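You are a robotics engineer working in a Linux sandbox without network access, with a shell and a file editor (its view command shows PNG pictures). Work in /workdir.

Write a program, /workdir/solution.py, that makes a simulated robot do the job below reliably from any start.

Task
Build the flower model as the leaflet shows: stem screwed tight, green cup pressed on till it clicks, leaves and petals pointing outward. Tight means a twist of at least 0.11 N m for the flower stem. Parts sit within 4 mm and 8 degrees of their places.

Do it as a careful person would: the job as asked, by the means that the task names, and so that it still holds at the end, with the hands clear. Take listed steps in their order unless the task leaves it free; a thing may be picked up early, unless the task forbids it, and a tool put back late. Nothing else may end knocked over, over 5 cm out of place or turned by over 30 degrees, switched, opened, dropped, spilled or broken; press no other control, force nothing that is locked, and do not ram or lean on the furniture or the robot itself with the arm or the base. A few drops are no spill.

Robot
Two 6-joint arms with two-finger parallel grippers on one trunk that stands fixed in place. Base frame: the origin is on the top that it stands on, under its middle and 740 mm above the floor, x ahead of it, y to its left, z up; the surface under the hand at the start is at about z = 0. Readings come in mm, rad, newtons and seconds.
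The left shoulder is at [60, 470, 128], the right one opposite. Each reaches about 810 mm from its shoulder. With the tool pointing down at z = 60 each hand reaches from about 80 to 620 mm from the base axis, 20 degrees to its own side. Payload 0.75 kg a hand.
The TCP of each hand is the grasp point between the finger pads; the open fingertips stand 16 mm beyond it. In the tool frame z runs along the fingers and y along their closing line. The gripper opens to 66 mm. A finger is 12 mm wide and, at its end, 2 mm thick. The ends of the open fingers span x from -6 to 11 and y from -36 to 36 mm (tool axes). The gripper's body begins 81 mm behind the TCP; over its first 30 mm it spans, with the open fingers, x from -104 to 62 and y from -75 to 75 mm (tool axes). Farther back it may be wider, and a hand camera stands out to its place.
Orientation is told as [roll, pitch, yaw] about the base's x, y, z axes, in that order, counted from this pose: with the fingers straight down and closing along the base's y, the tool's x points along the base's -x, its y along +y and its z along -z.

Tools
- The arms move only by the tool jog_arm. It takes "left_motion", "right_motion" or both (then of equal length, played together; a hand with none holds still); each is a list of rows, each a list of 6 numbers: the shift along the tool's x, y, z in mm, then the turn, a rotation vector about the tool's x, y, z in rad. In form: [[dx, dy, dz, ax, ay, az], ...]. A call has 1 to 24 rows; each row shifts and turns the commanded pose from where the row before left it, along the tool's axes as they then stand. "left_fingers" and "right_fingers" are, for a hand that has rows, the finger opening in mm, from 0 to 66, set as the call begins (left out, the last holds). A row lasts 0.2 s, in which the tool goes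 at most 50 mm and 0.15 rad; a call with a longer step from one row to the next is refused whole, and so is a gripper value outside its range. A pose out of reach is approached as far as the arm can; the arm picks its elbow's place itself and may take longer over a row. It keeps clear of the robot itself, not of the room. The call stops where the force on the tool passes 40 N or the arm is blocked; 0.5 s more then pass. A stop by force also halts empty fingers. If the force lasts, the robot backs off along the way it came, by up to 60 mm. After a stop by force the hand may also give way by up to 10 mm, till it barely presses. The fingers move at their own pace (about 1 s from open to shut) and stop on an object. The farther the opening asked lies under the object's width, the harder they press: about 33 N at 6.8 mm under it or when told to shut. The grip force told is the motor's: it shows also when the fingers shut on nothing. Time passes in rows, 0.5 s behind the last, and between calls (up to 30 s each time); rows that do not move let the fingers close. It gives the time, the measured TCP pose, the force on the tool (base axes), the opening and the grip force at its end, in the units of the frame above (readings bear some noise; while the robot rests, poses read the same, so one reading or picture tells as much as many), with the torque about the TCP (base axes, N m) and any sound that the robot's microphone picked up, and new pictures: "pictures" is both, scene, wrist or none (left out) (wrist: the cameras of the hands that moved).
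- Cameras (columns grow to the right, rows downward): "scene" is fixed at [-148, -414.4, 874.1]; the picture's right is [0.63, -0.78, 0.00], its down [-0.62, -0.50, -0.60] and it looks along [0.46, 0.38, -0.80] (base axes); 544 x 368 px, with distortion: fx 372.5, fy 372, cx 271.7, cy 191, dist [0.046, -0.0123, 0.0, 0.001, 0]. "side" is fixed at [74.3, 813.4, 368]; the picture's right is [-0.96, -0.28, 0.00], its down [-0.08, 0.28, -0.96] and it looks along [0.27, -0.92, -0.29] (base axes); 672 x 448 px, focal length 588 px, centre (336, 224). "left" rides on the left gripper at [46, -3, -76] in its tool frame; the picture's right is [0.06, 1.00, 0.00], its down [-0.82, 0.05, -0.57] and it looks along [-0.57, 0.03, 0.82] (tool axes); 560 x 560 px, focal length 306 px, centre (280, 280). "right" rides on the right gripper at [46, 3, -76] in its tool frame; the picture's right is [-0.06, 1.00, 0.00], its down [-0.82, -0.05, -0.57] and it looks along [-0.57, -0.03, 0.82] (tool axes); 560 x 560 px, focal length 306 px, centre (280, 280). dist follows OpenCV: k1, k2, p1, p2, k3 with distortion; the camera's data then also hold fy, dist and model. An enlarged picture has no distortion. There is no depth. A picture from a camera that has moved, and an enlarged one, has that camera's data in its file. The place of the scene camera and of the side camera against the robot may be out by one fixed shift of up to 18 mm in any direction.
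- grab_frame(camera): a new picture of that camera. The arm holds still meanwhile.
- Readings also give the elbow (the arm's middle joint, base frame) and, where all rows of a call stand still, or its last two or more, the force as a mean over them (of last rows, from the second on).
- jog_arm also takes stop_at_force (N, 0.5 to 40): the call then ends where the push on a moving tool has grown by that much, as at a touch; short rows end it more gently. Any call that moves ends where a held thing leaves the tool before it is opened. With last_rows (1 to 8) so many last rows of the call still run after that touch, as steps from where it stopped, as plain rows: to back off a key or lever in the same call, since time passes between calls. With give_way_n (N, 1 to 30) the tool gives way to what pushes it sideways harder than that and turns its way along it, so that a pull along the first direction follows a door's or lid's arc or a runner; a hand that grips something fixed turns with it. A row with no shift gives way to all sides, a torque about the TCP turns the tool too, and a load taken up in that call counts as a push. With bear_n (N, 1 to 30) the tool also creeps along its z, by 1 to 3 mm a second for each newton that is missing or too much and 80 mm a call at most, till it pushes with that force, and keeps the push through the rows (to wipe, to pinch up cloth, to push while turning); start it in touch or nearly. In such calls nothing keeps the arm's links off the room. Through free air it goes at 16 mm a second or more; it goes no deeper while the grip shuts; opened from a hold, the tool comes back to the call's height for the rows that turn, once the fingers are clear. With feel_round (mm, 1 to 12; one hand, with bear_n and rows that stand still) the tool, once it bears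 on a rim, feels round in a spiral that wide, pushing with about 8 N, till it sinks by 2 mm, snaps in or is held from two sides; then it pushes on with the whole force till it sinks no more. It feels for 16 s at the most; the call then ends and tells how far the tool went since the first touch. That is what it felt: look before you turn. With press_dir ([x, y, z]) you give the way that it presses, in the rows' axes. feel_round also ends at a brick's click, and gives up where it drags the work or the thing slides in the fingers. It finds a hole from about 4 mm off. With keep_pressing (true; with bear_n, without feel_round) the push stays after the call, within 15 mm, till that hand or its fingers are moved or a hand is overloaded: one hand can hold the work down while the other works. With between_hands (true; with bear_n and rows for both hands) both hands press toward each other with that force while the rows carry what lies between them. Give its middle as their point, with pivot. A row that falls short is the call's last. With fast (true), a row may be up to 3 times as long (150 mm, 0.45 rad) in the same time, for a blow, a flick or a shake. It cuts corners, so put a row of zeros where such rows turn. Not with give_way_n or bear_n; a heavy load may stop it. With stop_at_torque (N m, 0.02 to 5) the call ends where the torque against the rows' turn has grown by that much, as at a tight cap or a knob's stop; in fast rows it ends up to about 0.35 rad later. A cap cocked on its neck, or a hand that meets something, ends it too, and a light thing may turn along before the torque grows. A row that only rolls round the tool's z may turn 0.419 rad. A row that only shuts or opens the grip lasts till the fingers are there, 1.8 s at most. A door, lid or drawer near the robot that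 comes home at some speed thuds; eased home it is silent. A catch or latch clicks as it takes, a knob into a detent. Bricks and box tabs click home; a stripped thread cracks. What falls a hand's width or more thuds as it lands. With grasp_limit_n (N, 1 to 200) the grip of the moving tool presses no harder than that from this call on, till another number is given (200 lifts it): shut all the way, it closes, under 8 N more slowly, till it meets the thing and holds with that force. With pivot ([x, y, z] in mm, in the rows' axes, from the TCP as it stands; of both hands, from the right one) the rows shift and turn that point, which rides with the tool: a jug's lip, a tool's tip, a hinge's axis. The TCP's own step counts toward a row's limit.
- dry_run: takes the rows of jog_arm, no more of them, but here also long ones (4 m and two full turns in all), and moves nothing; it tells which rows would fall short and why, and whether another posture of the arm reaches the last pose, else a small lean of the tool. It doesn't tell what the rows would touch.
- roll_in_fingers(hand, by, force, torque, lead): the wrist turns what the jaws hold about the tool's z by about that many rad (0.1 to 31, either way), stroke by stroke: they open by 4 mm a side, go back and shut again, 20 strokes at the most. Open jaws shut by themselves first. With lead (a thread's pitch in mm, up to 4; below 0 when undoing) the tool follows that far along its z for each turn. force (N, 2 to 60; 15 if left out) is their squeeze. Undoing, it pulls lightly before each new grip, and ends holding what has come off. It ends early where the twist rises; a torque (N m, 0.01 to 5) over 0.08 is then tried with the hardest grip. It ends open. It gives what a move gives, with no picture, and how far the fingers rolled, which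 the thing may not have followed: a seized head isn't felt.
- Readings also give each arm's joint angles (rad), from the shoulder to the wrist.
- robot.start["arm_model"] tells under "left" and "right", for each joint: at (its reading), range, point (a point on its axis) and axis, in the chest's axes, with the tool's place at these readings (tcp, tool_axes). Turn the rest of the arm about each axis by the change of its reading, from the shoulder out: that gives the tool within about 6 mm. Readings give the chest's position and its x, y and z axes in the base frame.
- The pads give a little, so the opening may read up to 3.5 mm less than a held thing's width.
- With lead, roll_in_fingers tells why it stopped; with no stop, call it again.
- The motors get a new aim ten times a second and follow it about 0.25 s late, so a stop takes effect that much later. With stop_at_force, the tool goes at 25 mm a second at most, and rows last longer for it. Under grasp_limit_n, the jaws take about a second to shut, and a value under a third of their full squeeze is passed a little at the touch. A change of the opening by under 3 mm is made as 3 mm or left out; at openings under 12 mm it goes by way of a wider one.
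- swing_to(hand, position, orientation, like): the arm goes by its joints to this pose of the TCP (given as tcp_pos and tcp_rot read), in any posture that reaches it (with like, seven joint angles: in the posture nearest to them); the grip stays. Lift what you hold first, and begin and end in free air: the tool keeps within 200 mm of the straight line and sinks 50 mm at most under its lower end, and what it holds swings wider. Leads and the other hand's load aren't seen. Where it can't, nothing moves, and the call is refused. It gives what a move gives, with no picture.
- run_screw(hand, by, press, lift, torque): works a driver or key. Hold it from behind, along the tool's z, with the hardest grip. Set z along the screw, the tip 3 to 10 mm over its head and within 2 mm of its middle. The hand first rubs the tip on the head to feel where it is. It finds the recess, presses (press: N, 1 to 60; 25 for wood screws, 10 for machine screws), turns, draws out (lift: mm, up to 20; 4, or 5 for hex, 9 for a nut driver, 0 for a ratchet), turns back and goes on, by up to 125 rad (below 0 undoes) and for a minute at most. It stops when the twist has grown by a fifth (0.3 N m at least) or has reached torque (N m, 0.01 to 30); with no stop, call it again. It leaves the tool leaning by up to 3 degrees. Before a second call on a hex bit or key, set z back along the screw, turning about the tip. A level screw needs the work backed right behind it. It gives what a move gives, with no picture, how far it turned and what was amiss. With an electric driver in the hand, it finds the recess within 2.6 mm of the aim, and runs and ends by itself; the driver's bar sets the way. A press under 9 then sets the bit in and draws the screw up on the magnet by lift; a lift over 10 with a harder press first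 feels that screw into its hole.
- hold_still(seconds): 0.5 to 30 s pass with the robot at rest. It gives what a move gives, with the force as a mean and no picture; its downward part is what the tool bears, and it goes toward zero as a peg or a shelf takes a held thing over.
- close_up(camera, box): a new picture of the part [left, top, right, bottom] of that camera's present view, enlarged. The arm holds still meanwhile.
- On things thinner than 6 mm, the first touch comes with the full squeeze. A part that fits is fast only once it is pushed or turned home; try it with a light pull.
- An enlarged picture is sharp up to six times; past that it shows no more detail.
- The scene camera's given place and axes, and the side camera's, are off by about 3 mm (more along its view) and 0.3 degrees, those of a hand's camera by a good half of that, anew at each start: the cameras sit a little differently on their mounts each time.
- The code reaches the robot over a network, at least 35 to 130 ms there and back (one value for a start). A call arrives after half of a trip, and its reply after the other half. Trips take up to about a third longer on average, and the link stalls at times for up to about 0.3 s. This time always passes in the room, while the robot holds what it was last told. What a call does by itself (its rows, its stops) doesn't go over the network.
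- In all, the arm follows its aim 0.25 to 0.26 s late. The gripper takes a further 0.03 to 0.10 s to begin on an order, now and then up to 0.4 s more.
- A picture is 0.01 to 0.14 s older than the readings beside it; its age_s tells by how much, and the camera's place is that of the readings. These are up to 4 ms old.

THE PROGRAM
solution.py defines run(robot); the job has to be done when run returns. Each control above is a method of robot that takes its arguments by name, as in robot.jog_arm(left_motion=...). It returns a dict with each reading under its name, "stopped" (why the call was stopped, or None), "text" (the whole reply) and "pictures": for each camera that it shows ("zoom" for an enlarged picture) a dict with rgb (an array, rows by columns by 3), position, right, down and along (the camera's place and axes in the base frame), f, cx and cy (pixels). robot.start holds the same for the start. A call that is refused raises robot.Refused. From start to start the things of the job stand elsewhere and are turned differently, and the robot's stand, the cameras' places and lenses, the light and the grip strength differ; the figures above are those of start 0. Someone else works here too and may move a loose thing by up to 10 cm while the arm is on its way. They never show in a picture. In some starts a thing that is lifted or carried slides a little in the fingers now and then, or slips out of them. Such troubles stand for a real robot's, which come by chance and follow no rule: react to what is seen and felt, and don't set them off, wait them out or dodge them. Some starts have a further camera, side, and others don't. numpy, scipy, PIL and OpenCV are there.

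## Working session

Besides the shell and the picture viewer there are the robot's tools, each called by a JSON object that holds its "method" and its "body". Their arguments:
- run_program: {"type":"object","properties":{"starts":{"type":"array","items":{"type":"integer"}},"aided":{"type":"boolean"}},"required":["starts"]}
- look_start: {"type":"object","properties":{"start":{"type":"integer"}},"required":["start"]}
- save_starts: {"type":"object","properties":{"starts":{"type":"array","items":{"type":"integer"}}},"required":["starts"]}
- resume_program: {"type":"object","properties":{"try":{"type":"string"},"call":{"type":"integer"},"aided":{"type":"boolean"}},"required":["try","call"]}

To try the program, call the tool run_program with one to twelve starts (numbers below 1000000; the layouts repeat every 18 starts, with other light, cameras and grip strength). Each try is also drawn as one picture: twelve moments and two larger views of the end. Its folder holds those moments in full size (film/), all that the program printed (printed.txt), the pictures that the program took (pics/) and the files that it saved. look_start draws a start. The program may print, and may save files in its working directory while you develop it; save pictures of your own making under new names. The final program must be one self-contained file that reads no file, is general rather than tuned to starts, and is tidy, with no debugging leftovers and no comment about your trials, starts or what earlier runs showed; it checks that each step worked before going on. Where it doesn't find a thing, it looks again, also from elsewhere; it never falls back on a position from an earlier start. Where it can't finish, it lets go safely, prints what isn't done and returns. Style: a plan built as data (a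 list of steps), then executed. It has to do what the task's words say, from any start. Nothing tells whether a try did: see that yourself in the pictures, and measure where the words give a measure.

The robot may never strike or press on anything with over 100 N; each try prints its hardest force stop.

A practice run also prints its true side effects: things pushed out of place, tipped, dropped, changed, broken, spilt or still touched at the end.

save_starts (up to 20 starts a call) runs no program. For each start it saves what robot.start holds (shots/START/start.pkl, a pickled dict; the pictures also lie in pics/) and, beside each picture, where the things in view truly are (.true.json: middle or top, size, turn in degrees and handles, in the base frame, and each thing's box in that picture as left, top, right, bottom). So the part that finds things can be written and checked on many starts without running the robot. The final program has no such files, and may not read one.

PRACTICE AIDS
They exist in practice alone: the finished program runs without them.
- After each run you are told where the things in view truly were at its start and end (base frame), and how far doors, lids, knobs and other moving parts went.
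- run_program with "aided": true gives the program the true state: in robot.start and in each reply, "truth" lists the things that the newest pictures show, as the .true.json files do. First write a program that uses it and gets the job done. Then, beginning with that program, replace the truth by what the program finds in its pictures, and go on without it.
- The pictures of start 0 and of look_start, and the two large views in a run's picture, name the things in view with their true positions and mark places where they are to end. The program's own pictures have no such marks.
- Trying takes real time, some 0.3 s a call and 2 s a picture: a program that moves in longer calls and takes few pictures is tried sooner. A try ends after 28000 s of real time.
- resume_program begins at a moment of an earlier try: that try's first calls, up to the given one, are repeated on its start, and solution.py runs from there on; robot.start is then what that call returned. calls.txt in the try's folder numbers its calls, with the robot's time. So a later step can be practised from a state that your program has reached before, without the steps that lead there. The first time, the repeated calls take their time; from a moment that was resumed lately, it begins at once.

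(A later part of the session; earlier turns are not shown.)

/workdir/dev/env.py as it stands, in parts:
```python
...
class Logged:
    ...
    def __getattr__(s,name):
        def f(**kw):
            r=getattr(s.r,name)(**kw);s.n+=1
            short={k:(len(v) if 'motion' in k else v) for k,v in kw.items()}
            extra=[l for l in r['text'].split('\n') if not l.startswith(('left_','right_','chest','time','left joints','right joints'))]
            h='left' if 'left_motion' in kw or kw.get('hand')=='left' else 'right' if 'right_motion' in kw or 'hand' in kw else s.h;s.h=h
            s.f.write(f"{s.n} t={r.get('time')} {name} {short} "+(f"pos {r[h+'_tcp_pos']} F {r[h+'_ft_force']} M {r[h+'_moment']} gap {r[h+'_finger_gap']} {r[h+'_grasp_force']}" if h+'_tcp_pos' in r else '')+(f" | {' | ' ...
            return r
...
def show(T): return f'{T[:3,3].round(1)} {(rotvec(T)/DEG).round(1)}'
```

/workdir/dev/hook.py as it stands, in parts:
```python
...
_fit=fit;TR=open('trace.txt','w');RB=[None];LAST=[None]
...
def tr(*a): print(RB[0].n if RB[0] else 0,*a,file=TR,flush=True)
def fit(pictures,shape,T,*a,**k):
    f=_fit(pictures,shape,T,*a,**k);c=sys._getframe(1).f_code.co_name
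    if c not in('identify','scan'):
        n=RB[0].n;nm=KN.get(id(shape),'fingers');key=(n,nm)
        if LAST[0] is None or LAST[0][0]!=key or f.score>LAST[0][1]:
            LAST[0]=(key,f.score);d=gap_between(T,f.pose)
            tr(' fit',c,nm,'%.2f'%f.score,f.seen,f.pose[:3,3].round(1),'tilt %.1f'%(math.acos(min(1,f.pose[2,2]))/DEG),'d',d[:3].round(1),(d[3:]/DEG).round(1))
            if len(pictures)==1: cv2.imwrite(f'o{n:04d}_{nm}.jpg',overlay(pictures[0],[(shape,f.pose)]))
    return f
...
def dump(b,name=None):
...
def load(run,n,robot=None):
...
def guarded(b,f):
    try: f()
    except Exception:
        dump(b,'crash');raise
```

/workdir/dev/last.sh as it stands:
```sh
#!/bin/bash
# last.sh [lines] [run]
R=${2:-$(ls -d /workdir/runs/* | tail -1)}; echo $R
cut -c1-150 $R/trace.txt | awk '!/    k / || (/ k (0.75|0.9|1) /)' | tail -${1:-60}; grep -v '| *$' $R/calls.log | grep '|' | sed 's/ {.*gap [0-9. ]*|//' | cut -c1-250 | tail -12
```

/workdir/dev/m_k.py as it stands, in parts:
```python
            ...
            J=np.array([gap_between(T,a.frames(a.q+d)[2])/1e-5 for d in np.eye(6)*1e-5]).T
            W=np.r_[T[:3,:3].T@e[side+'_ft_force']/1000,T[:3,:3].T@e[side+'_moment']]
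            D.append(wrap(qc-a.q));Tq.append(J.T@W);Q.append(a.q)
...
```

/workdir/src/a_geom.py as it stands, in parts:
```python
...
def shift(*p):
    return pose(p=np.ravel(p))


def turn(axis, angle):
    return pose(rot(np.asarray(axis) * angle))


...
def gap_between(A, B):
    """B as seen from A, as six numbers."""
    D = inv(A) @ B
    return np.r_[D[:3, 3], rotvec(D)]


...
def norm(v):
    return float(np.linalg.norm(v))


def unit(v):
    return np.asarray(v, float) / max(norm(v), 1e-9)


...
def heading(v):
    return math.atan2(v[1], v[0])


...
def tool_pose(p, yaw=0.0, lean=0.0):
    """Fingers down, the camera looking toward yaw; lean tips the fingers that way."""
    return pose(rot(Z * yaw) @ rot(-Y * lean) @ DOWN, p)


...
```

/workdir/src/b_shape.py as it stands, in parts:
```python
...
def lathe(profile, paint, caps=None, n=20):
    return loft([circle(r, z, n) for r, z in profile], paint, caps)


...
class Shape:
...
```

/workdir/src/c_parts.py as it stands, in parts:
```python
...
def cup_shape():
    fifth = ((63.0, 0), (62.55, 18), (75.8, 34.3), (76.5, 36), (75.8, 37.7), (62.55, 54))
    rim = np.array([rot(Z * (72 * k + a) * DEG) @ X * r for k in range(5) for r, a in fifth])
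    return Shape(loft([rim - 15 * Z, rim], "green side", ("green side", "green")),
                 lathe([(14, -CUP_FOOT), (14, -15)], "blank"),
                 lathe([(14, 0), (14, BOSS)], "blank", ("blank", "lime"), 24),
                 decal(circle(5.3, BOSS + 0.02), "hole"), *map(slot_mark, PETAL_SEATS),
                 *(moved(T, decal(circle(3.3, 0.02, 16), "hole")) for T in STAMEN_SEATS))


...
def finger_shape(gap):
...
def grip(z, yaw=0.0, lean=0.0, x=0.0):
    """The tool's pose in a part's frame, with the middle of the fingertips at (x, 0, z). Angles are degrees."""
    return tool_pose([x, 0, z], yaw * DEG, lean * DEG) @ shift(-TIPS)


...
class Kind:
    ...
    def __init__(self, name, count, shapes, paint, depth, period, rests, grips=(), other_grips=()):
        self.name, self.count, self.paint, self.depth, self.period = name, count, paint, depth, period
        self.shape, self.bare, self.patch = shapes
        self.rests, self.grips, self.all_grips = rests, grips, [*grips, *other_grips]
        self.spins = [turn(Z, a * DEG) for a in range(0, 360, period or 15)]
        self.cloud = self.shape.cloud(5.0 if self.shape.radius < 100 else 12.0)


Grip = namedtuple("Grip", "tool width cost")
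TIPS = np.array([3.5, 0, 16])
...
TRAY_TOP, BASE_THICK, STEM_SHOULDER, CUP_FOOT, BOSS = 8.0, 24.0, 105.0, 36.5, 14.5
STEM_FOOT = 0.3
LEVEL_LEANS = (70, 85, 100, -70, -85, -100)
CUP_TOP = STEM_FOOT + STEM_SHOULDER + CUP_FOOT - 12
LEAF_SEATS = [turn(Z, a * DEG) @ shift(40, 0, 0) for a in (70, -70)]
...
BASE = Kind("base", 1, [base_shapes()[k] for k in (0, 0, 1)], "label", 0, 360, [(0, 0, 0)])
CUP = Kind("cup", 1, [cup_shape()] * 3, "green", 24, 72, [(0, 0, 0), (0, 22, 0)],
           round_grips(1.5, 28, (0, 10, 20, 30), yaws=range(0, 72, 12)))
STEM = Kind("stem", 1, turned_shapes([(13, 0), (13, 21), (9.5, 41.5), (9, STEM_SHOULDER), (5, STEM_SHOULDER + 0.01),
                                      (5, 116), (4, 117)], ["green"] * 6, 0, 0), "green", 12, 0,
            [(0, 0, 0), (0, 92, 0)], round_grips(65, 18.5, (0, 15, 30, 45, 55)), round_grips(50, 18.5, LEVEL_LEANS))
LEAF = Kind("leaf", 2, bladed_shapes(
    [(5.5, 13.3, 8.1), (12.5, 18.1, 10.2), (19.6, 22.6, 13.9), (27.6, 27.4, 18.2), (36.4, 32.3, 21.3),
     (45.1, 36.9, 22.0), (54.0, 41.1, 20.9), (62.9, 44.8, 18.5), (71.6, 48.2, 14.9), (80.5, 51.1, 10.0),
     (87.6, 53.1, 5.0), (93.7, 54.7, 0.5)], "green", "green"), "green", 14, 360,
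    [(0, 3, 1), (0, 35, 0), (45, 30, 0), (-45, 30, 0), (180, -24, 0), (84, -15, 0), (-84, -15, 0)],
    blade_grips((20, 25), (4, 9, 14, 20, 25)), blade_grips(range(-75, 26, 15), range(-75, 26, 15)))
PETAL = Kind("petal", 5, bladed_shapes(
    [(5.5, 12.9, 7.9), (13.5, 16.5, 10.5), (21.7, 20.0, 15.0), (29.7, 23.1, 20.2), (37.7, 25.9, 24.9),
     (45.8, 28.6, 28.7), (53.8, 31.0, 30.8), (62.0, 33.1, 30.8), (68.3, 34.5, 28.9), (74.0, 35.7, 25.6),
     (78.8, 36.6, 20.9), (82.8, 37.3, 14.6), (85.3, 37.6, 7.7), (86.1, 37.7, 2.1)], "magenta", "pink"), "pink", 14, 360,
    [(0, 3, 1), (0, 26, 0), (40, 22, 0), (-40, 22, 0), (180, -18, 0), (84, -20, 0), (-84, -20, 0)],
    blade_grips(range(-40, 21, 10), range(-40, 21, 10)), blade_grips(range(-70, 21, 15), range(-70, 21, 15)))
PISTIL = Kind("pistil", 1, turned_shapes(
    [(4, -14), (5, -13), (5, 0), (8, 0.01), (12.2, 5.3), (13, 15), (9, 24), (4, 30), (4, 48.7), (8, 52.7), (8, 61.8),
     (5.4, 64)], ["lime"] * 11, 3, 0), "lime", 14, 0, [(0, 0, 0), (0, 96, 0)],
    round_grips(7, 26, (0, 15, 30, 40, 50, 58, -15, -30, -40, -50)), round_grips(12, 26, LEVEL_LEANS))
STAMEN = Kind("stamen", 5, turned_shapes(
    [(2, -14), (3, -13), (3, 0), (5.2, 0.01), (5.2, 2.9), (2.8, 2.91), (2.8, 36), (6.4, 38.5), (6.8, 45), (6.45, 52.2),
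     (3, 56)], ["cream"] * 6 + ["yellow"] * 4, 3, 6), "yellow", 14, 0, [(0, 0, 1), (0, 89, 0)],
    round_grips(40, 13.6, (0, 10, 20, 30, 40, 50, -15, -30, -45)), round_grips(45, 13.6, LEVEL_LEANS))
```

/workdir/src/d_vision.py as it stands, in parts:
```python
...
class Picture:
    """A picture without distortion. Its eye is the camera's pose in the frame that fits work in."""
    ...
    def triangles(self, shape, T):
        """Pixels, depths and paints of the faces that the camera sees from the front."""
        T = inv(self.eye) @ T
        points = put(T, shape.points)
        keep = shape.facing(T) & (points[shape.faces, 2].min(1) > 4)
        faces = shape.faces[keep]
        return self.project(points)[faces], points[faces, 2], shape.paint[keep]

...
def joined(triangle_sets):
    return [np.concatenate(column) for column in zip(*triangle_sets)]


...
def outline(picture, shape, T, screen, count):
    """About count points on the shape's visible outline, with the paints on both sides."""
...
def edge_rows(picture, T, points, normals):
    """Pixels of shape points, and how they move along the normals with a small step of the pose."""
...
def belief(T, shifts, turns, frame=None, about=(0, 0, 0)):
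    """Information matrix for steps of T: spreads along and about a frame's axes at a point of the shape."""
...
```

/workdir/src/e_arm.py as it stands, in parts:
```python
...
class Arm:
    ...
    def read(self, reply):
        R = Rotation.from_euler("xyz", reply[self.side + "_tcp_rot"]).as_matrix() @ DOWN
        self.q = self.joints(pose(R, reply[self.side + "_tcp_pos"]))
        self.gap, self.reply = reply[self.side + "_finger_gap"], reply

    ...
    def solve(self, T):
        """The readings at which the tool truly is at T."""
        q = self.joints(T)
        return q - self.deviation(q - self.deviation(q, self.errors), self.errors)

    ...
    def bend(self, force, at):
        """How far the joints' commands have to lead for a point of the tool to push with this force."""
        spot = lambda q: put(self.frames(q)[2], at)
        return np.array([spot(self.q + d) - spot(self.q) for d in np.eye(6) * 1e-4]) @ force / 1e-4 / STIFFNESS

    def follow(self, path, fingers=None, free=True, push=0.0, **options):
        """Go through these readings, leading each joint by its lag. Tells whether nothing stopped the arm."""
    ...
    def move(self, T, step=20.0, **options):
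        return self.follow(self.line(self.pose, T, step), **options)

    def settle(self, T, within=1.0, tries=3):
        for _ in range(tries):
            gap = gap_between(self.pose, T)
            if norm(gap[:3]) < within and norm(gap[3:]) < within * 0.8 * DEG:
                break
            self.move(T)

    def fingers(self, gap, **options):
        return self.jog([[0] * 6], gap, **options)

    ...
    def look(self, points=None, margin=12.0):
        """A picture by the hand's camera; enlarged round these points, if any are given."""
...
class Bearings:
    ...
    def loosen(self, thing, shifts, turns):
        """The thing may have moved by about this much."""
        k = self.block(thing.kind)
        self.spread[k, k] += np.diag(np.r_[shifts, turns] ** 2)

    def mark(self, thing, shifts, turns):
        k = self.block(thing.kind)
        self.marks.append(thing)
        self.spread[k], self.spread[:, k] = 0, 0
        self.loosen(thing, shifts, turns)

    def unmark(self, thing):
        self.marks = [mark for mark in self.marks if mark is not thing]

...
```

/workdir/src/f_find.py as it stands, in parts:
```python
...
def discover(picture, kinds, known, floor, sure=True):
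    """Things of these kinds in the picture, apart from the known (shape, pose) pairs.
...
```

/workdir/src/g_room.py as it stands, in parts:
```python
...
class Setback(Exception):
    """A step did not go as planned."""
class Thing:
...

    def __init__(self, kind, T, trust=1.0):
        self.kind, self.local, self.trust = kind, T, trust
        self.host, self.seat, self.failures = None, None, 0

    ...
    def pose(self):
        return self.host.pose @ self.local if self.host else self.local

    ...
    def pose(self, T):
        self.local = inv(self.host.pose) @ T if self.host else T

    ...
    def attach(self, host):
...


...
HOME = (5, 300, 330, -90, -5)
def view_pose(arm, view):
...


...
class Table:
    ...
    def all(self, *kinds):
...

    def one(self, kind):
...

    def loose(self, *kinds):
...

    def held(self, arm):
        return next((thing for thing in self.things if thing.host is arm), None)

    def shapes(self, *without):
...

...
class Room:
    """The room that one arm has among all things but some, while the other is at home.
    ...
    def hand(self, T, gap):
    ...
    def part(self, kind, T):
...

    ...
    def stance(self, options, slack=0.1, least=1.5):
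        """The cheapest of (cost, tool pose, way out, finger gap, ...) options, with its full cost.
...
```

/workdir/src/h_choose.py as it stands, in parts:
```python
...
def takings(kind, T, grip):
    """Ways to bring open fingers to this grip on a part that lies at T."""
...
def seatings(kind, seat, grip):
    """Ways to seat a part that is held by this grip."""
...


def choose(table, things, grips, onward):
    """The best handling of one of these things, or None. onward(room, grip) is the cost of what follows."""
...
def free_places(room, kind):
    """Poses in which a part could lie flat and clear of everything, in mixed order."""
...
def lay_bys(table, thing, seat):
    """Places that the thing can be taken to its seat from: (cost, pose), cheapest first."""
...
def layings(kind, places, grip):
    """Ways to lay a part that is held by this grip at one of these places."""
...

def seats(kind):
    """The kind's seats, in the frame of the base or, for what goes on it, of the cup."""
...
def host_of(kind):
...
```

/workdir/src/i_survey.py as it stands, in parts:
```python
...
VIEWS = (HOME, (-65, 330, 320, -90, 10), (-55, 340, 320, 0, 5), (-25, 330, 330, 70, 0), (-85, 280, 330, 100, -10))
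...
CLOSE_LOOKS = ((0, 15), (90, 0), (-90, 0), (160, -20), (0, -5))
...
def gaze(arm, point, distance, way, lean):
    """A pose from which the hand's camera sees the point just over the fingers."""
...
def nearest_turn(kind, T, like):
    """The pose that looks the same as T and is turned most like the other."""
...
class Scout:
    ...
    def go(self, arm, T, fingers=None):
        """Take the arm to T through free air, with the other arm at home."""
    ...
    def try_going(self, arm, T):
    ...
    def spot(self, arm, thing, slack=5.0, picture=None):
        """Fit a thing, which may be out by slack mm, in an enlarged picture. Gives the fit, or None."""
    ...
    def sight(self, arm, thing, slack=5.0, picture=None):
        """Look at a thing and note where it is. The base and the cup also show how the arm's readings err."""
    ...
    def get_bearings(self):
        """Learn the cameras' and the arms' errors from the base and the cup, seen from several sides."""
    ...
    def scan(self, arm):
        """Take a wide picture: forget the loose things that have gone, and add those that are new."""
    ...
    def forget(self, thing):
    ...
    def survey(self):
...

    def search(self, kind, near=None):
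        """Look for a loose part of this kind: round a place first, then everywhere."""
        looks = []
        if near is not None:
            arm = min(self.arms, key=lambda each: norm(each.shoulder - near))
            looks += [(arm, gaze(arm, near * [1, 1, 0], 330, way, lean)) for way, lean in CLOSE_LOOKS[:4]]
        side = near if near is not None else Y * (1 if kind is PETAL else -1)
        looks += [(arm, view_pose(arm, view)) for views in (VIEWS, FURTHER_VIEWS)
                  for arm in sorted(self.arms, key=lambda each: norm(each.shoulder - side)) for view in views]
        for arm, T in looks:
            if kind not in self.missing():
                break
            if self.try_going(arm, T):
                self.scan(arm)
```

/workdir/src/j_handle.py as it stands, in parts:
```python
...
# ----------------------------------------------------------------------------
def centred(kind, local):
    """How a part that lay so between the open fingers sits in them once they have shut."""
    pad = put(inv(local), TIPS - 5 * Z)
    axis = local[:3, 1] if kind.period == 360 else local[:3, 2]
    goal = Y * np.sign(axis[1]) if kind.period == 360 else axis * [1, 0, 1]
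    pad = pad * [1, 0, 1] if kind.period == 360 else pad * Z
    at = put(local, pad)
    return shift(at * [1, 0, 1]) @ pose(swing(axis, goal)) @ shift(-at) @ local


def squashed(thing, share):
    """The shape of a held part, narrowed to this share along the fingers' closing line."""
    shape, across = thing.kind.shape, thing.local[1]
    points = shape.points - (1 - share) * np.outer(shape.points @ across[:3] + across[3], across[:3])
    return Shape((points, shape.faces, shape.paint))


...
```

View /workdir/v/a.png

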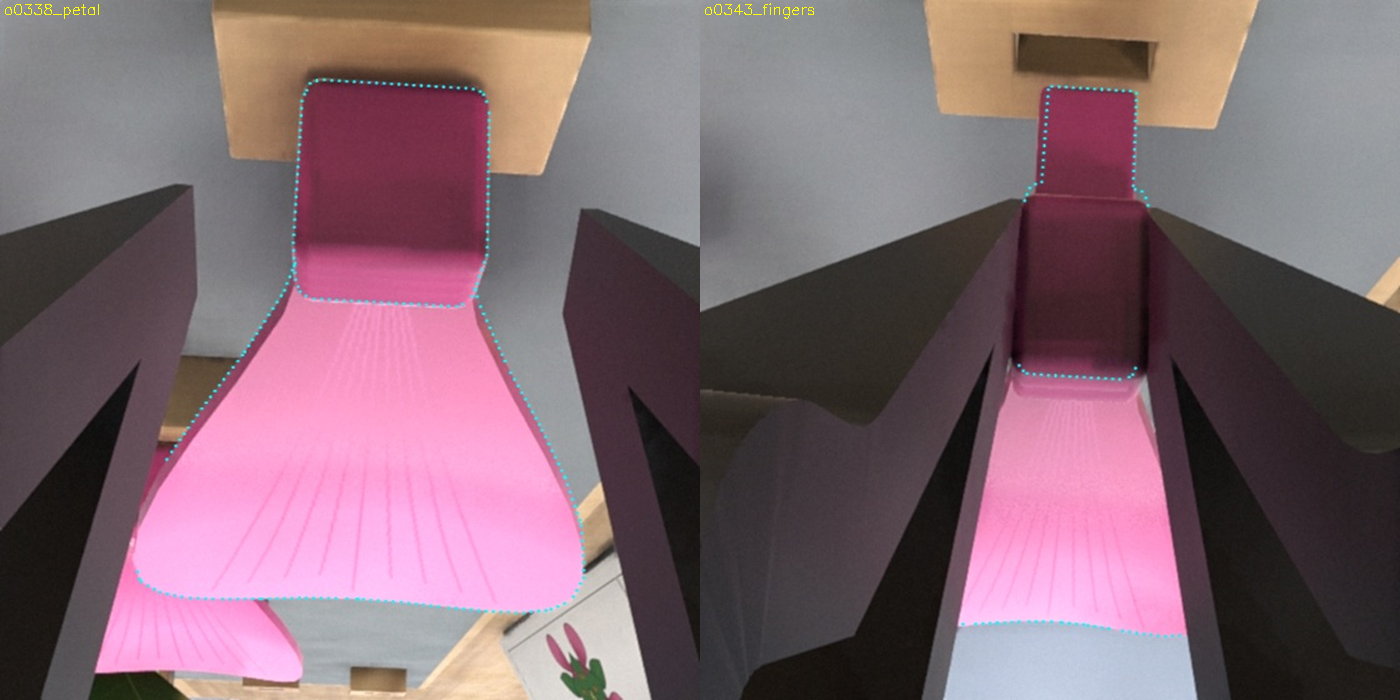

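```bash
cd /workdir; python3 - <<'EOF'
p='src/c_parts.py';s=open(p).read()
s=s.replace('"green", 24, 72,','"green", 12, 72,').replace("CUP_TOP = STEM_FOOT + STEM_SHOULDER + CUP_FOOT - 12","CUP_TOP = STEM_FOOT + STEM_SHOULDER + CUP_FOOT")
s=s.replace('lathe([(14, -CUP_FOOT), (14, -15)], "blank"),','lathe([(16, -CUP_FOOT), (16, -23), (60, -15.1)], "blank"),')
s=s.replace("STEM_FOOT = 0.3\n","STEM_FOOT, SOFT = 0.3, 0.75\n")
open(p,'w').write(s)

p='src/g_room.py';s=open(p).read()
s=s.replace('''    def held(self, arm):''','''    def seated(self, *kinds):
        return [thing for thing in self.all(*kinds) if thing.seat is not None]

    def held(self, arm):''')
s=s.replace("    def __init__(self, kind, T, trust=1.0):\n        self.kind, self.local, self.trust = kind, T, trust","    def __init__(self, kind, T):\n        self.kind, self.local = kind, T")
open(p,'w').write(s)

p='src/i_survey.py';s=open(p).read()
s=s.replace('''    def search(self, kind, near=None):''','''    def look_again(self):
        for arm in self.arms:
            for view in VIEWS[1:]:
                if self.try_going(arm, view_pose(arm, view)):
                    self.scan(arm)

    def find_again(self, thing):
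        """The base, or the cup on it, is not where it was: look round for it."""
        kind, last = thing.kind, thing.pose
        floor = last[2, 3] + kind.shape.points[:, 2].min()
        for way, lean in CLOSE_LOOKS:
            for arm in sorted(self.arms, key=lambda each: self.table.held(each) is not None):
                if not self.try_going(arm, gaze(arm, last[:3, 3], 340, way, lean)):
                    continue
                for _, found in discover(arm.look(), [kind], [], lambda place: floor):
                    T = nearest_turn(kind, found.pose, last)
                    thing.pose = shift(*T[:2, 3], last[2, 3]) @ turn(Z, heading(T[:3, 0]))
                    self.bearings.loosen(thing, (10, 10, 0.3), np.array([0.15, 0.15, 5]) * DEG)
                    if self.sight(arm, thing, 8):
                        return
                    thing.pose = last

    def search(self, kind, near=None):''')
open(p,'w').write(s)

p='src/j_handle.py';s=open(p).read()
a=s.index("def squashed(")
s=s[:a]+'''def squashed(thing):
    """The shape of a held part: leaves and petals are soft, and narrow along the fingers' closing line."""
    shape, across = thing.kind.shape, thing.local[1]
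    if thing.kind not in (LEAF, PETAL):
        return shape
    points = shape.points - (1 - SOFT) * np.outer(shape.points @ across[:3] + across[3], across[:3])
    return Shape((points, shape.faces, shape.paint))


class Handler(Scout):
    def steer(self, arm, T, step=20.0, **options):
        """A straight move. Where something is in the way, the arm goes back."""
        start = arm.pose
        if not arm.move(T, step, **options):
            raise Setback(f"the {arm.side} arm was stopped: {arm.reply['stopped']}")
        if arm.reply[arm.side + "_ft_force"][2] > 18:
            arm.move(start, step)
            raise Setback(f"something is in the {arm.side} hand's way")

    def grip_of(self, arm):
        """The grip in which the arm has its part."""
        thing = self.table.held(arm)
        return Grip(inv(thing.local), thing.kind.grips[0].width, 0.0)

    def holds(self, arm):
        return self.grip_of(arm).width - 5.5 < arm.gap < self.grip_of(arm).width + 6

    def line_up(self, plan):
        """Bring the open fingers round the part, looking at it on the way."""
        arm, thing, tool, opening = plan.arm, plan.thing, plan.tool, plan.opening
        self.go(arm, tool @ shift(0, 0, -APPROACH), opening)
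        self.scan(arm)
        back = APPROACH
        for _ in range(6):
            if thing not in self.table.things or not self.sight(arm, thing, 6 if back == APPROACH else 3):
                self.lose(thing, thing.middle)
                raise Setback(f"the {thing.kind.name} is not where it was")
            options = list(takings(thing.kind, thing.pose, plan.grip))
            turned = [norm(gap_between(tool, option[1])[3:]) for option in options]
            _, option = Room(self.table, arm, thing).stance(
                [option for option, angle in zip(options, turned) if angle < min(turned) + 1e-6], 0.05, 0)
            if option is None:
                raise Setback(f"the {thing.kind.name} cannot be taken as planned")
            change = gap_between(tool @ shift(TIPS), option[1] @ shift(TIPS))
            tool, opening = option[1], option[3]
            if norm(change[:3]) > 12 or norm(change[3:]) > 12 * DEG:
                back = APPROACH
                self.go(arm, tool @ shift(0, 0, -back), opening)
            elif back == APPROACH:
                self.steer(arm, tool @ shift(0, 0, -back), fingers=opening)
                back = 18.0
                self.steer(arm, tool @ shift(0, 0, -back), 10)
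            else:
                arm.settle(tool @ shift(0, 0, -back), 1.2, 1)
                self.steer(arm, tool, 5)
                arm.settle(tool, 0.8, 2)
                return
        raise Setback(f"the {thing.kind.name} is hard to make out")

    def take(self, plan):
        arm, thing = plan.arm, plan.thing
        thing.failures += 1
        self.line_up(plan)
        local = inv(arm.pose) @ thing.pose
        arm.fingers(0, grasp_limit_n=200)
        thing.host, thing.local = arm, centred(thing.kind, local)
        tr("TAKE", thing.kind.name, arm.side, "cost %.1f" % plan.cost, "lean %.0f" % (math.acos(-arm.pose[2, 2]) / DEG), "off", (gap_between(plan.grip.tool, inv(local)) * [1, 1, 1, 57, 57, 57]).round(1) if thing.kind.period == 360 else local[:3, 3].round(1), "gap", arm.gap)
        self.bearings.unmark(thing)
        if not self.holds(arm):
            self.let_go(arm, plan.opening, -APPROACH * arm.pose[:3, 2])
            raise Setback(f"the fingers missed the {thing.kind.name}")
        in_holder = thing.upright and thing.kind not in (STEM, CUP)
        self.steer(arm, shift(0, 0, 5 + in_holder * thing.kind.depth) @ arm.pose, 5)
        thing.failures = 0

    def examine(self, arm):
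        """See whether the held part has slid in the fingers, and if so, how it sits now."""
        thing = self.table.held(arm)
        if not self.holds(arm):
            raise Setback(f"the {thing.kind.name} has slipped out")
        shape, T, pad = squashed(thing), thing.pose, shift(TIPS - 5 * Z)
        picture, pivot = arm.look(put(T, shape.points), 10), (inv(thing.local) @ pad)[:3, 3]
        best = fit([picture], shape, T, 1.5, belief(T, 0.25, 0.5 * DEG, arm.pose, pivot))
        for k in (0.75, 0.9, 1) if thing.kind in (PISTIL, STAMEN) else ():
            f = _fit([picture], Shape((shape.points - (1 - k) * np.outer(shape.points @ thing.local[1, :3] + thing.local[1, 3], thing.local[1, :3]), shape.faces, shape.paint)), T, 1.5, belief(T, 0.25, 0.5 * DEG, arm.pose, pivot))
            tr("    k", k, "gap", arm.gap, round(f.score, 2), f.seen, (gap_between(T, f.pose) * [1, 1, 1, 57, 57, 57]).round(1))
        enough, prior = min(best.score + 0.15, 0.75), belief(T, (2, 0.4, 2), np.array([1, 8, 1]) * DEG, arm.pose, pivot)
        for angle, slide in SLIDES:
            if best.score > 0.75:
                break
            start = arm.pose @ pad @ shift(slide[0], 0, slide[1]) @ turn(Y, angle * DEG) @ inv(pad) @ thing.local
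            found = fit([picture], shape, start, 4, prior)
            if found.score > max(best.score, enough) and found.seen >= 20:
                best = found
        if best.score > 0.45:
            thing.pose = best.pose

    def let_go(self, arm, opening, way):
        thing = self.table.held(arm)
        if thing:
            thing.attach(None)
        arm.fingers(opening)
        self.steer(arm, shift(way) @ arm.pose, 8)

    def lose(self, thing, near):
        """The thing is not where it was thought to be: look for it."""
        if thing in self.table.things:
            self.forget(thing)
        self.search(thing.kind, near)

    def lay_down(self, arm, places):
        """Lay the held part at the best of these (cost, pose) places, and look where it has come to rest."""
        thing = self.table.held(arm)
        for looked in (False, True):
            _, option = Room(self.table, arm).stance(layings(thing.kind, places, self.grip_of(arm)), 0.06)
            if option is None:
                raise Setback(f"there is no place to lay the {thing.kind.name}")
            _, tool, out, opening, _ = option
            self.go(arm, shift(0, 0, 24) @ tool)
            if not looked:
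                self.examine(arm)
        self.steer(arm, shift(0, 0, 6) @ tool, 8)
        self.steer(arm, tool, 3)
        self.let_go(arm, opening, out)
        thing.failures = 0
        if not self.sight(arm, thing, 8):
            self.lose(thing, thing.middle)

    def make_ready(self, kind, seat):
        """A plan to take up a part of this kind so that it can be seated. If need be, one is first laid down anew."""
        table = self.table
        for _ in range(4):
            if not table.loose(kind):
                self.search(kind)
            things = [thing for thing in table.loose(kind) if norm(thing.pose[:3, 3] - seat[:3, 3]) < 20]
            things = things or table.loose(kind)
            if not things:
                raise Setback(f"no {kind.name} is to be seen")
            direct = choose(table, things, kind.grips, lambda room, grip: room.stance(seatings(kind, seat, grip))[0])
            if direct and direct.cost < 5:
                return direct
            places = lay_bys(table, things[0], seat)
            relay = choose(table, things, kind.all_grips, lambda room, grip: room.stance(layings(kind, places, grip))[0])
            if direct and (not relay or direct.cost < relay.cost + 2):
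                return direct
            if not relay:
                break
            self.take(relay)
            self.lay_down(relay.arm, places)
        raise Setback(f"no {kind.name} can be taken to its seat")
'''
s=s.replace('''def centred(kind, local):''','''SLIDES = [(0, (0, 0)), (0, (0, 6)), (12, (0, 0)), (-12, (0, 0)), (0, (5, 3)), (0, (-5, 3)), (12, (0, 6)), (-12, (0, 6)),
          (25, (0, 3)), (-25, (0, 3)), (0, (0, 12)), (40, (0, 3)), (-40, (0, 3))]


def centred(kind, local):''')
open(p,'w').write(s)
EOF
cat > src/k_build.py <<'EOF'


# ----------------------------------------------------------------------------
# Building.
# ----------------------------------------------------------------------------
POKES = [np.zeros(2)] + [radius * np.array([math.cos(a), math.sin(a)]) for radius, count in ((2.0, 6), (4.0, 12))
                         for a in np.arange(count) * 2 * math.pi / count]
PUSHES = {STEM: (), CUP: (8, 13, 18, 23, 28, 32, 36)}
TIGHT = 0.19


class Builder(Handler):
    def look_round(self):
        if not self.table.one(BASE):
            self.get_bearings()
        self.survey()

    def doubt(self, arm, T, host, point):
        """How uncertain a point of the host would be after a look from T."""
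        lens = arm.robot.start["pictures"][arm.side]
        held = self.table.held(arm)
        picture = Picture(lens, T @ arm.mount)
        screens = [(finger_shape(arm.gap), T), *self.table.shapes(host, held)]
        screens += [(held.kind.shape, T @ held.local)] if held else []
        line = outline(picture, host.kind.bare, host.pose, joined([picture.triangles(*s) for s in screens]), 80)
        if line is None or len(line.uv) < 25:
            return math.inf
        J = edge_rows(picture, host.pose, line.points, line.normals)[1]
        H = belief(host.pose, (6, 6, 2), np.array([1, 1, 5]) * DEG) + J.T @ J * 0.1
        A = np.c_[np.eye(3), np.cross(np.eye(3), point).T]
        return math.sqrt(np.trace(A @ np.linalg.solve(H, A.T)))

    def view_host(self, arm, host, point, tool):
        """Look at the host from near this pose, past the fingers and what they hold."""
        room, views = Room(self.table, arm), []
        ahead, aside = unit(np.cross(tool[:3, 1], -Z)), tool[:3, 1]
        offsets = [x * ahead + y * aside + z * Z for x in (0, -45, -90, -140, 50) for z in (0, 30, 70, 120)
                   for y in (0, 55, -55, 100, -100, 150, -150, 200, -200)]
        for offset in sorted(offsets, key=norm):
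            q, cost = arm.solve(shift(offset) @ tool), norm(offset) / 120
            if len(views) >= 2 and cost > min(view[0] for view in views):
                break
            if arm.room(q) > 0.03 and room.whole(q, arm.gap) > (14 if offset.any() else 3):
                cost += self.doubt(arm, shift(offset) @ tool, host, point)
                views += [(cost, offset)] if cost < math.inf else []
        for cost, offset in sorted(views, key=lambda view: view[0])[:2]:
            tr("view", round(cost, 2), offset.round())
            self.go(arm, shift(offset) @ tool)
            self.bearings.loosen(host, (2, 2, 0.3), np.array([0.15, 0.15, 1.5]) * DEG)
            if self.sight(arm, host):
                return
        self.find_again(host)
        raise Setback(f"the {host.kind.name} is not where it was")

    def next_seat(self, kind):
        """The free seat that is farthest from the parts."""
        host, taken = self.table.one(host_of(kind)), [thing.seat for thing in self.table.seated(kind)]
        shoulder = self.arms[kind is not PETAL].shoulder
        return host, max((k for k in range(kind.count) if k not in taken),
                         key=lambda k: norm((host.pose @ seats(kind)[k])[:3, 3] - shoulder))

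    def seating(self, arm, kind, seat, grip):
        """The tool's pose over the seat, and the part's turn on it."""
        _, option = Room(self.table, arm).stance(seatings(kind, seat, grip), 0.04, -1)
        if option is None:
            raise Setback(f"the {kind.name} sits wrongly in the fingers")
        return shift(option[2]) @ option[1], option[4]

    def fit_parts(self, kind, count):
        while len(self.table.seated(kind)) < count:
            self.fit_part(kind)

    def fit_part(self, kind):
        """Take a part, unless a hand has one already, and seat it."""
        host, number = self.next_seat(kind)
        seat = seats(kind)[number]
        over = lambda arm, grip: self.seating(arm, kind, host.pose @ seat, grip)
        for arm in self.arms:
            thing = self.table.held(arm)
            if thing and (thing.failures > 1 or thing.kind is not kind or not Room(self.table, arm).stance(
                    seatings(kind, host.pose @ seat, self.grip_of(arm)), 0.04, -1)[1]):
                self.lay_down(arm, lay_bys(self.table, thing, host.pose @ seat))
        arm, seen = next(filter(self.table.held, self.arms), None), False
        if arm is None:
            plan = self.make_ready(kind, host.pose @ seat)
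            arm, seen = plan.arm, kind is CUP
            if seen:  # once it is in the hand, the cup hides the base
                self.view_host(arm, host, seat[:3, 3], over(arm, plan.grip)[0])
            self.take(plan)
        thing = self.table.held(arm)
        if not seen:
            self.view_host(arm, host, seat[:3, 3], over(arm, self.grip_of(arm))[0])
        self.go(arm, over(arm, self.grip_of(arm))[0])
        self.examine(arm)
        tool, spin = over(arm, self.grip_of(arm))
        self.go(arm, tool)
        thing.failures += 1
        self.insert(arm, host.pose @ seat @ spin)
        self.release(arm, host, number, seat @ spin)

    def insert(self, arm, seat):
        """Feel for the hole with the held part's tip, and push the part home."""
        thing = self.table.held(arm)
        kind, depth, tip = thing.kind, thing.kind.depth, Z * thing.kind.shape.points[:, 2].min()
        tool = lambda xy, z: seat @ shift(*xy, z) @ inv(thing.local)
        place = lambda: put(inv(seat) @ thing.pose, tip) - tip

        def lower(xy, z, force=0.0):
            if not arm.move(tool(xy, z), 2, free=False, push=arm.bend(-Z * force, put(thing.local, tip))):
                raise Setback(f"the {kind.name} met something: {arm.reply['stopped']}")
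            tr("   lower", round(z, 1), force, place().round(1), arm.reply[arm.side + "_ft_force"], arm.gap, arm.reply.get("sound", ""))
            return place()[2]

        for xy in POKES:
            for _ in range(3):
                for z in (8, 5, 2.5):
                    self.steer(arm, tool(xy, depth + z), 3)
                tr("over", xy.round(1), place().round(1))
                if norm(place()[:2] - xy) < 0.8:
                    break
            z, last = place()[2], math.inf
            while -3 < z < last - 1.5:
                xy = place()[:2] if depth - 7 < z < depth - 3 else xy
                z, last = lower(xy, z - 4.5), z
            if z < depth - 4:
                break
        else:
            self.steer(arm, tool(xy, depth + 12), 4)
            raise Setback(f"the {kind.name} does not find its hole")
        xy = place()[:2]
        for force in PUSHES.get(kind, (8, 13, 18)):
            z = lower(xy, max(z - 1, -2), force)
            if "click" in arm.reply["text"] or kind is not CUP and z < 1.5:
                break
        arm.move(arm.pose, free=False)

    def release(self, arm, host, number, seat):
        """Let go of a part that is in its seat, and see that it stays there."""
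        thing, room = self.table.held(arm), Room(self.table, arm)
        kind, width = thing.kind, thing.kind.grips[0].width
        opening = next((width + spare for spare in (18, 13) if min(
            room.hand(shift(0, 0, z) @ arm.pose, width + spare) for z in (8, 20, 35)) > 5), width + 8)
        self.let_go(arm, opening, Z * 35)
        thing.host, thing.local, thing.seat = host, seat, number
        self.check_seat(arm, thing)
        if kind is CUP:
            thing.attach(None)
            host.attach(thing)
            self.bearings.unmark(host)
            self.bearings.mark(thing, (1.5, 1.5, 1), np.array([0.5, 0.5, 1]) * DEG)

    def check_seat(self, arm, thing):
        """Look at a seated part. If it is not as it should be, it counts as loose again."""
        kind, found = thing.kind, self.spot(arm, thing, 3)
        if found:
            miss = gap_between(thing.pose, found.pose) * [1, 1, 1, 1, 1, bool(kind.period)]
            tr("SEATED", kind.name, (miss * [1, 1, 1, 57, 57, 57]).round(1), round(found.score, 2))
            if norm(miss[:2]) < 4 and miss[2] < (8 if kind is STEM else 3.5) and norm(miss[3:]) < 8 * DEG:
                thing.pose = thing.pose if kind is STEM else found.pose
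                return
        thing.attach(None)
        thing.seat = None
        if found:
            thing.pose = found.pose
        else:
            self.lose(thing, thing.middle)
        raise Setback(f"the {kind.name} is not in its seat")

    def screw(self):
        """Turn the stem stroke by stroke in a light grip, which slips once it is down; then tighten it."""
        self.fit_parts(STEM, 1)
        base, stem = self.table.one(BASE), self.table.one(STEM)
        arm = min(self.arms, key=lambda each: norm(each.shoulder - base.middle))
        at = lambda roll, z=85: tool_pose(base.pose[:3, 3] + z * Z, heading(base.middle - arm.shoulder) - roll)

        def twist_to(roll):
            if not arm.follow([arm.solve(at(roll, 84.5))], push=arm.bend(-Z * 2, np.zeros(3))):
                raise Setback(f"the turn was stopped: {arm.reply['stopped']}")
            tr("   twist", round(roll, 2), arm.reply[arm.side + "_moment"][2], arm.reply[arm.side + "_grasp_force"], arm.gap)
            return abs(arm.reply[arm.side + "_moment"][2])

        self.go(arm, at(-2.2, 150), 34)
        self.view_host(arm, base, 85 * Z, at(-2.2, 150))
        self.go(arm, at(-2.2, 150))
        self.steer(arm, at(-2.2), 10)
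        twist = 0.0
        try:
            for _ in range(14):
                arm.follow([arm.solve(at(-2.2))])
                arm.settle(at(-2.2), 0.7)
                arm.fingers(0, grasp_limit_n=15)
                roll = next((roll for roll in np.linspace(-2.2, 2.0, 5)[1:] if twist_to(roll) > 0.11), None)
                for force in (15, 18, 21, 25, 29, 34) if roll is not None else ():
                    arm.jog([[0] * 6] * 2, 0, grasp_limit_n=force)
                    roll += 0.12
                    twist = twist_to(roll)
                    if not 0.11 < twist < TIGHT:
                        break
                if twist >= TIGHT:
                    break
                arm.fingers(34)
        finally:
            arm.fingers(34)
            self.steer(arm, shift(0, 0, 65) @ arm.pose, 12)
        found = self.spot(arm, stem, 3)
        tr("SCREWED", twist, found and show(inv(base.pose) @ found.pose))
        if twist < TIGHT or not found or (inv(base.pose) @ found.pose)[2, 3] > 3:
            raise Setback("the stem is not tight")

    def recover(self, setbacks):
        """Take stock after a setback."""
        stopped = any(arm.reply.get("stopped") for arm in self.arms)
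        for arm in self.arms:
            thing = self.table.held(arm)
            if thing and not self.holds(arm):
                arm.fingers(34)
                self.lose(thing, thing.middle)
                stopped = False
        if stopped or setbacks % 3 == 0:
            self.look_again()

    def inspect(self):
        pass

    def withdraw(self):
        """Lay down what the hands hold, and take them clear."""
        for arm in self.arms:
            thing = self.table.held(arm)
            if thing and self.holds(arm):
                places = [(0, T) for T, _ in zip(free_places(Room(self.table, arm), thing.kind), range(200))]
                self.lay_down(arm, places)
            self.go(arm, view_pose(arm, HOME), 66)
EOF
cat > src/l_plan.py <<'EOF'


# ----------------------------------------------------------------------------
# The plan, in the leaflet's order.
# ----------------------------------------------------------------------------
Step = namedtuple("Step", "name action arguments", defaults=[()])
PLAN = [
    Step("find the base and the parts", Builder.look_round),
    Step("stand the stem on the base", Builder.fit_parts, (STEM, 1)),
    Step("screw the stem tight", Builder.screw),
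    *(Step(f"put in leaf {k}", Builder.fit_parts, (LEAF, k)) for k in (1, 2)),
    Step("press the cup on", Builder.fit_parts, (CUP, 1)),
    *(Step(f"put in petal {k}", Builder.fit_parts, (PETAL, k)) for k in range(1, 6)),
    Step("put in the pistil", Builder.fit_parts, (PISTIL, 1)),
    *(Step(f"put in stamen {k}", Builder.fit_parts, (STAMEN, k)) for k in range(1, 6)),
    Step("check the flower", Builder.inspect),
]
ATTEMPTS = 8


def carry_out(builder, step):
    """Tells whether the step could be done."""
    for setbacks in range(ATTEMPTS):
        try:
            if setbacks:
                builder.recover(setbacks)
            step.action(builder, *step.arguments)
            dump(builder, step.name)
            return True
        except (Setback, builder.arms[0].robot.Refused) as trouble:
            print(f"{step.name}: {trouble}")
            tr("SETBACK", trouble)
            dump(builder, "setback")
    return False


def run(robot):
    builder = Builder(robot)
    undone = list(PLAN)
    while undone and carry_out(builder, undone[0]):
        undone.pop(0)
    if not carry_out(builder, Step("take the hands clear", Builder.withdraw)):
        undone.append(Step("take the hands clear", None))
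    print("Not done: " + "; ".join(step.name for step in undone) if undone else "The flower is built.")
EOF
cat >> dev/hook.py <<'EOF'
_run=run
def go_on(robot,run,n,first,last=99,attempts=3):
    global ATTEMPTS
    ATTEMPTS=attempts;b=load(run,n,robot);names=[s.name for s in PLAN];k=[i for i,x in enumerate(names) if first in x][0]
    def f():
        for s in PLAN[k:k+last]:
            if not carry_out(b,s): break
    guarded(b,f);return b
def whole(robot,attempts=4):
    global ATTEMPTS
    ATTEMPTS=attempts;RB[0]=Logged(robot);_run(RB[0])
EOF
sed -i "s/nm=KN.get(id(shape),'fingers')/nm=KN.get(id(shape),'held')/" dev/hook.py
cat > solution.py <<'EOF'
exec(open('/workdir/dev/hook.py').read())
def run(robot): go_on(robot,'031_start0',297,'cup',2,1)
EOF
```

```text
(no output)
```

{"method": "resume_program", "body": {"try": "031_start0", "call": 297}}

```text
start 0: the program ran to its end; ended at 584 s after 108 calls; force stops 0; side effects: none; picture: runs/037_start0/film.png
truly, at the start (base frame, mm): flower model base middle [338.0, -11.0, 26.0], turned 87.0 degrees; model petal middle [213.0, 347.0, 5.0], turned 25.0 degrees; model petal middle [345.0, 284.0, 35.0], turned -90.0 degrees; model petal middle [430.0, 284.0, 35.0], turned -90.0 degrees; model petal middle [300.0, 164.0, 35.0], turned -90.0 degrees; model petal middle [390.0, 164.0, 35.0], turned -90.0 degrees; model leaf middle [460.0, -340.0, 41.0], turned -90.0 degrees; model leaf middle [341.0, -431.0, 3.0], turned -166.0 degrees; model stamen middle [253.0, -195.0, 44.0], turned -90.0 degrees; model stamen middle [253.0, -237.0, 44.0], turned -90.0 degrees; model stamen middle [253.0, -279.0, 44.0], turned -90.0 degrees; model stamen middle [253.0, -321.0, 44.0], turned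 -90.0 degrees; model stamen middle [253.0, -363.0, 44.0], turned -90.0 degrees; model pistil middle [278.0, -137.0, 47.0], turned 37.0 degrees; flower stem middle [305.0, -230.0, 67.0], turned -90.0 degrees; sepal cup middle [400.0, -195.0, 34.0], turned -90.0 degrees
truly, at the end (base frame, mm): flower model base middle [338.0, -11.0, 26.0], turned 87.0 degrees; model petal middle [213.0, 348.0, 5.0], turned 25.0 degrees; model petal middle [345.0, 284.0, 35.0], turned -90.0 degrees; model petal middle [430.0, 284.0, 35.0], turned -90.0 degrees; model petal middle [300.0, 164.0, 35.0], turned -90.0 degrees; model petal middle [390.0, 164.0, 35.0], turned -90.0 degrees; model leaf middle [372.0, 67.0, 50.0], turned 67.0 degrees; model leaf middle [362.0, -94.0, 50.0], turned -73.0 degrees; model stamen middle [253.0, -195.0, 44.0], turned -90.0 degrees; model stamen middle [253.0, -237.0, 44.0], turned -90.0 degrees; model stamen middle [253.0, -279.0, 44.0], turned -90.0 degrees; model stamen middle [253.0, -321.0, 44.0], turned -90.0 degrees; model stamen middle [253.0, -363.0, 44.0], turned -90.0 degrees; model pistil middle [278.0, -137.0, 47.0], turned 37.0 degrees; flower stem middle [338.0, -11.0, 91.0], turned -149.0 degrees; sepal cup middle [333.0, -17.0, 168.0], turned -45.0 degrees
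press the cup on: the cup is not in its seat
```

```bash
/workdir/dev/last.sh 100
```

```text
/workdir/runs/037_start0
297 view 3.93 [0. 0. 0.]
299  fit spot base 0.66 243 [337.7 -11.1  36.6] tilt 2.9 d [-1.6  1.   4.3] [-1.8  2.3 -0.4]
302  fit spot cup 1.00 280 [ 406.5 -195.3   43.9] tilt 0.3 d [-0.3  1.4  1.2] [ 0.3 -0.2 -0.1]
305  fit spot cup 0.98 243 [ 406.2 -195.7   43.9] tilt 0.3 d [-0.3 -0.4  0. ] [0.1 0.2 0.1]
310 TAKE cup right cost 0.3 lean 20 off [ 3.9 -1.9 19.2] gap 26.7
313  fit examine cup 0.93 225 [334.6 -10.6 199.3] tilt 0.9 d [ 0.2 -0.1  0.5] [-0.7 -0.8  0. ]
317 over [0. 0.] [-0.1 -0.  14. ]
318    lower 9.5 0.0 [-0.4 -0.1 10.2] [9.0, 12.2, 2.9] 26.7 
319    lower 5.7 0.0 [-0.2 -0.   7.6] [7.2, 11.0, 4.0] 26.7 
320    lower 3.1 0.0 [-0.2 -0.1  7.2] [7.6, 10.6, 4.4] 26.7 
321    lower 6.2 8 [-2.5 -2.2  5.5] [1.5, 1.2, 6.8] 26.7 
322    lower 4.5 13 [-4.4 -3.9  3.2] [6.8, 9.3, 10.1] 26.5 
323    lower 2.2 18 [-6.1 -5.1  1.5] [-1.1, -3.9, 18.3] 25.7 
324    lower 0.5 23 [-6.7 -5.6  0.7] [1.5, 1.1, 25.8] 25.4 
325    lower -0.3 28 [-6.8 -5.8  0.6] [2.8, 2.1, 31.9] 25.4 
326    lower -0.4 32 [-7.3 -6.1  0.4] [0.9, 3.4, 33.4] 25.4 
327    lower -0.6 36 [-7.6 -6.6  0.6] [5.3, 8.1, 35.7] 25.4 
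331  fit spot cup 0.32 260 [337.8 -12.7 177.9] tilt 1.6 d [-0.7 -0.8  2.7] [ 1.5 -0.3  0.5]
331  fit spot cup 0.34 266 [338.  -12.3 177.4] tilt 1.8 d [-4.2 -2.8  2.1] [ 1.7 -0.8  2.1]
334  fit spot petal 0.00 225 [391.6 202.9  21.7] tilt 2.9 d [0. 0. 0.] [0. 0. 0.]
337  fit spot petal 0.75 229 [389.7 206.6  22.3] tilt 3.1 d [ 9.2 -1.1  9.7] [ 2.6  0.  -0.1]
340  fit spot stamen 0.89 240 [ 251.4 -193.8   26.5] tilt 0.5 d [-6.7  0.3  0. ] [-1.9  0.1 -0. ]
354  fit spot stamen 0.75 212 [ 250.6 -241.3   27.7] tilt 2.9 d [-8.  -3.7  1.1] [-2.8 -2.4 -0.5]
369  fit spot petal 0.00 228 [389.7 206.6  22.3] tilt 3.1 d [0. 0. 0.] [0. 0. 0.]
389  fit spot petal 0.94 291 [388.6 203.9  24.6] tilt 2.3 d [0.  0.2 0.6] [ 0.8 -0.9 -0.8]
405 SETBACK the cup is not in its seat
405 STATE setback
```

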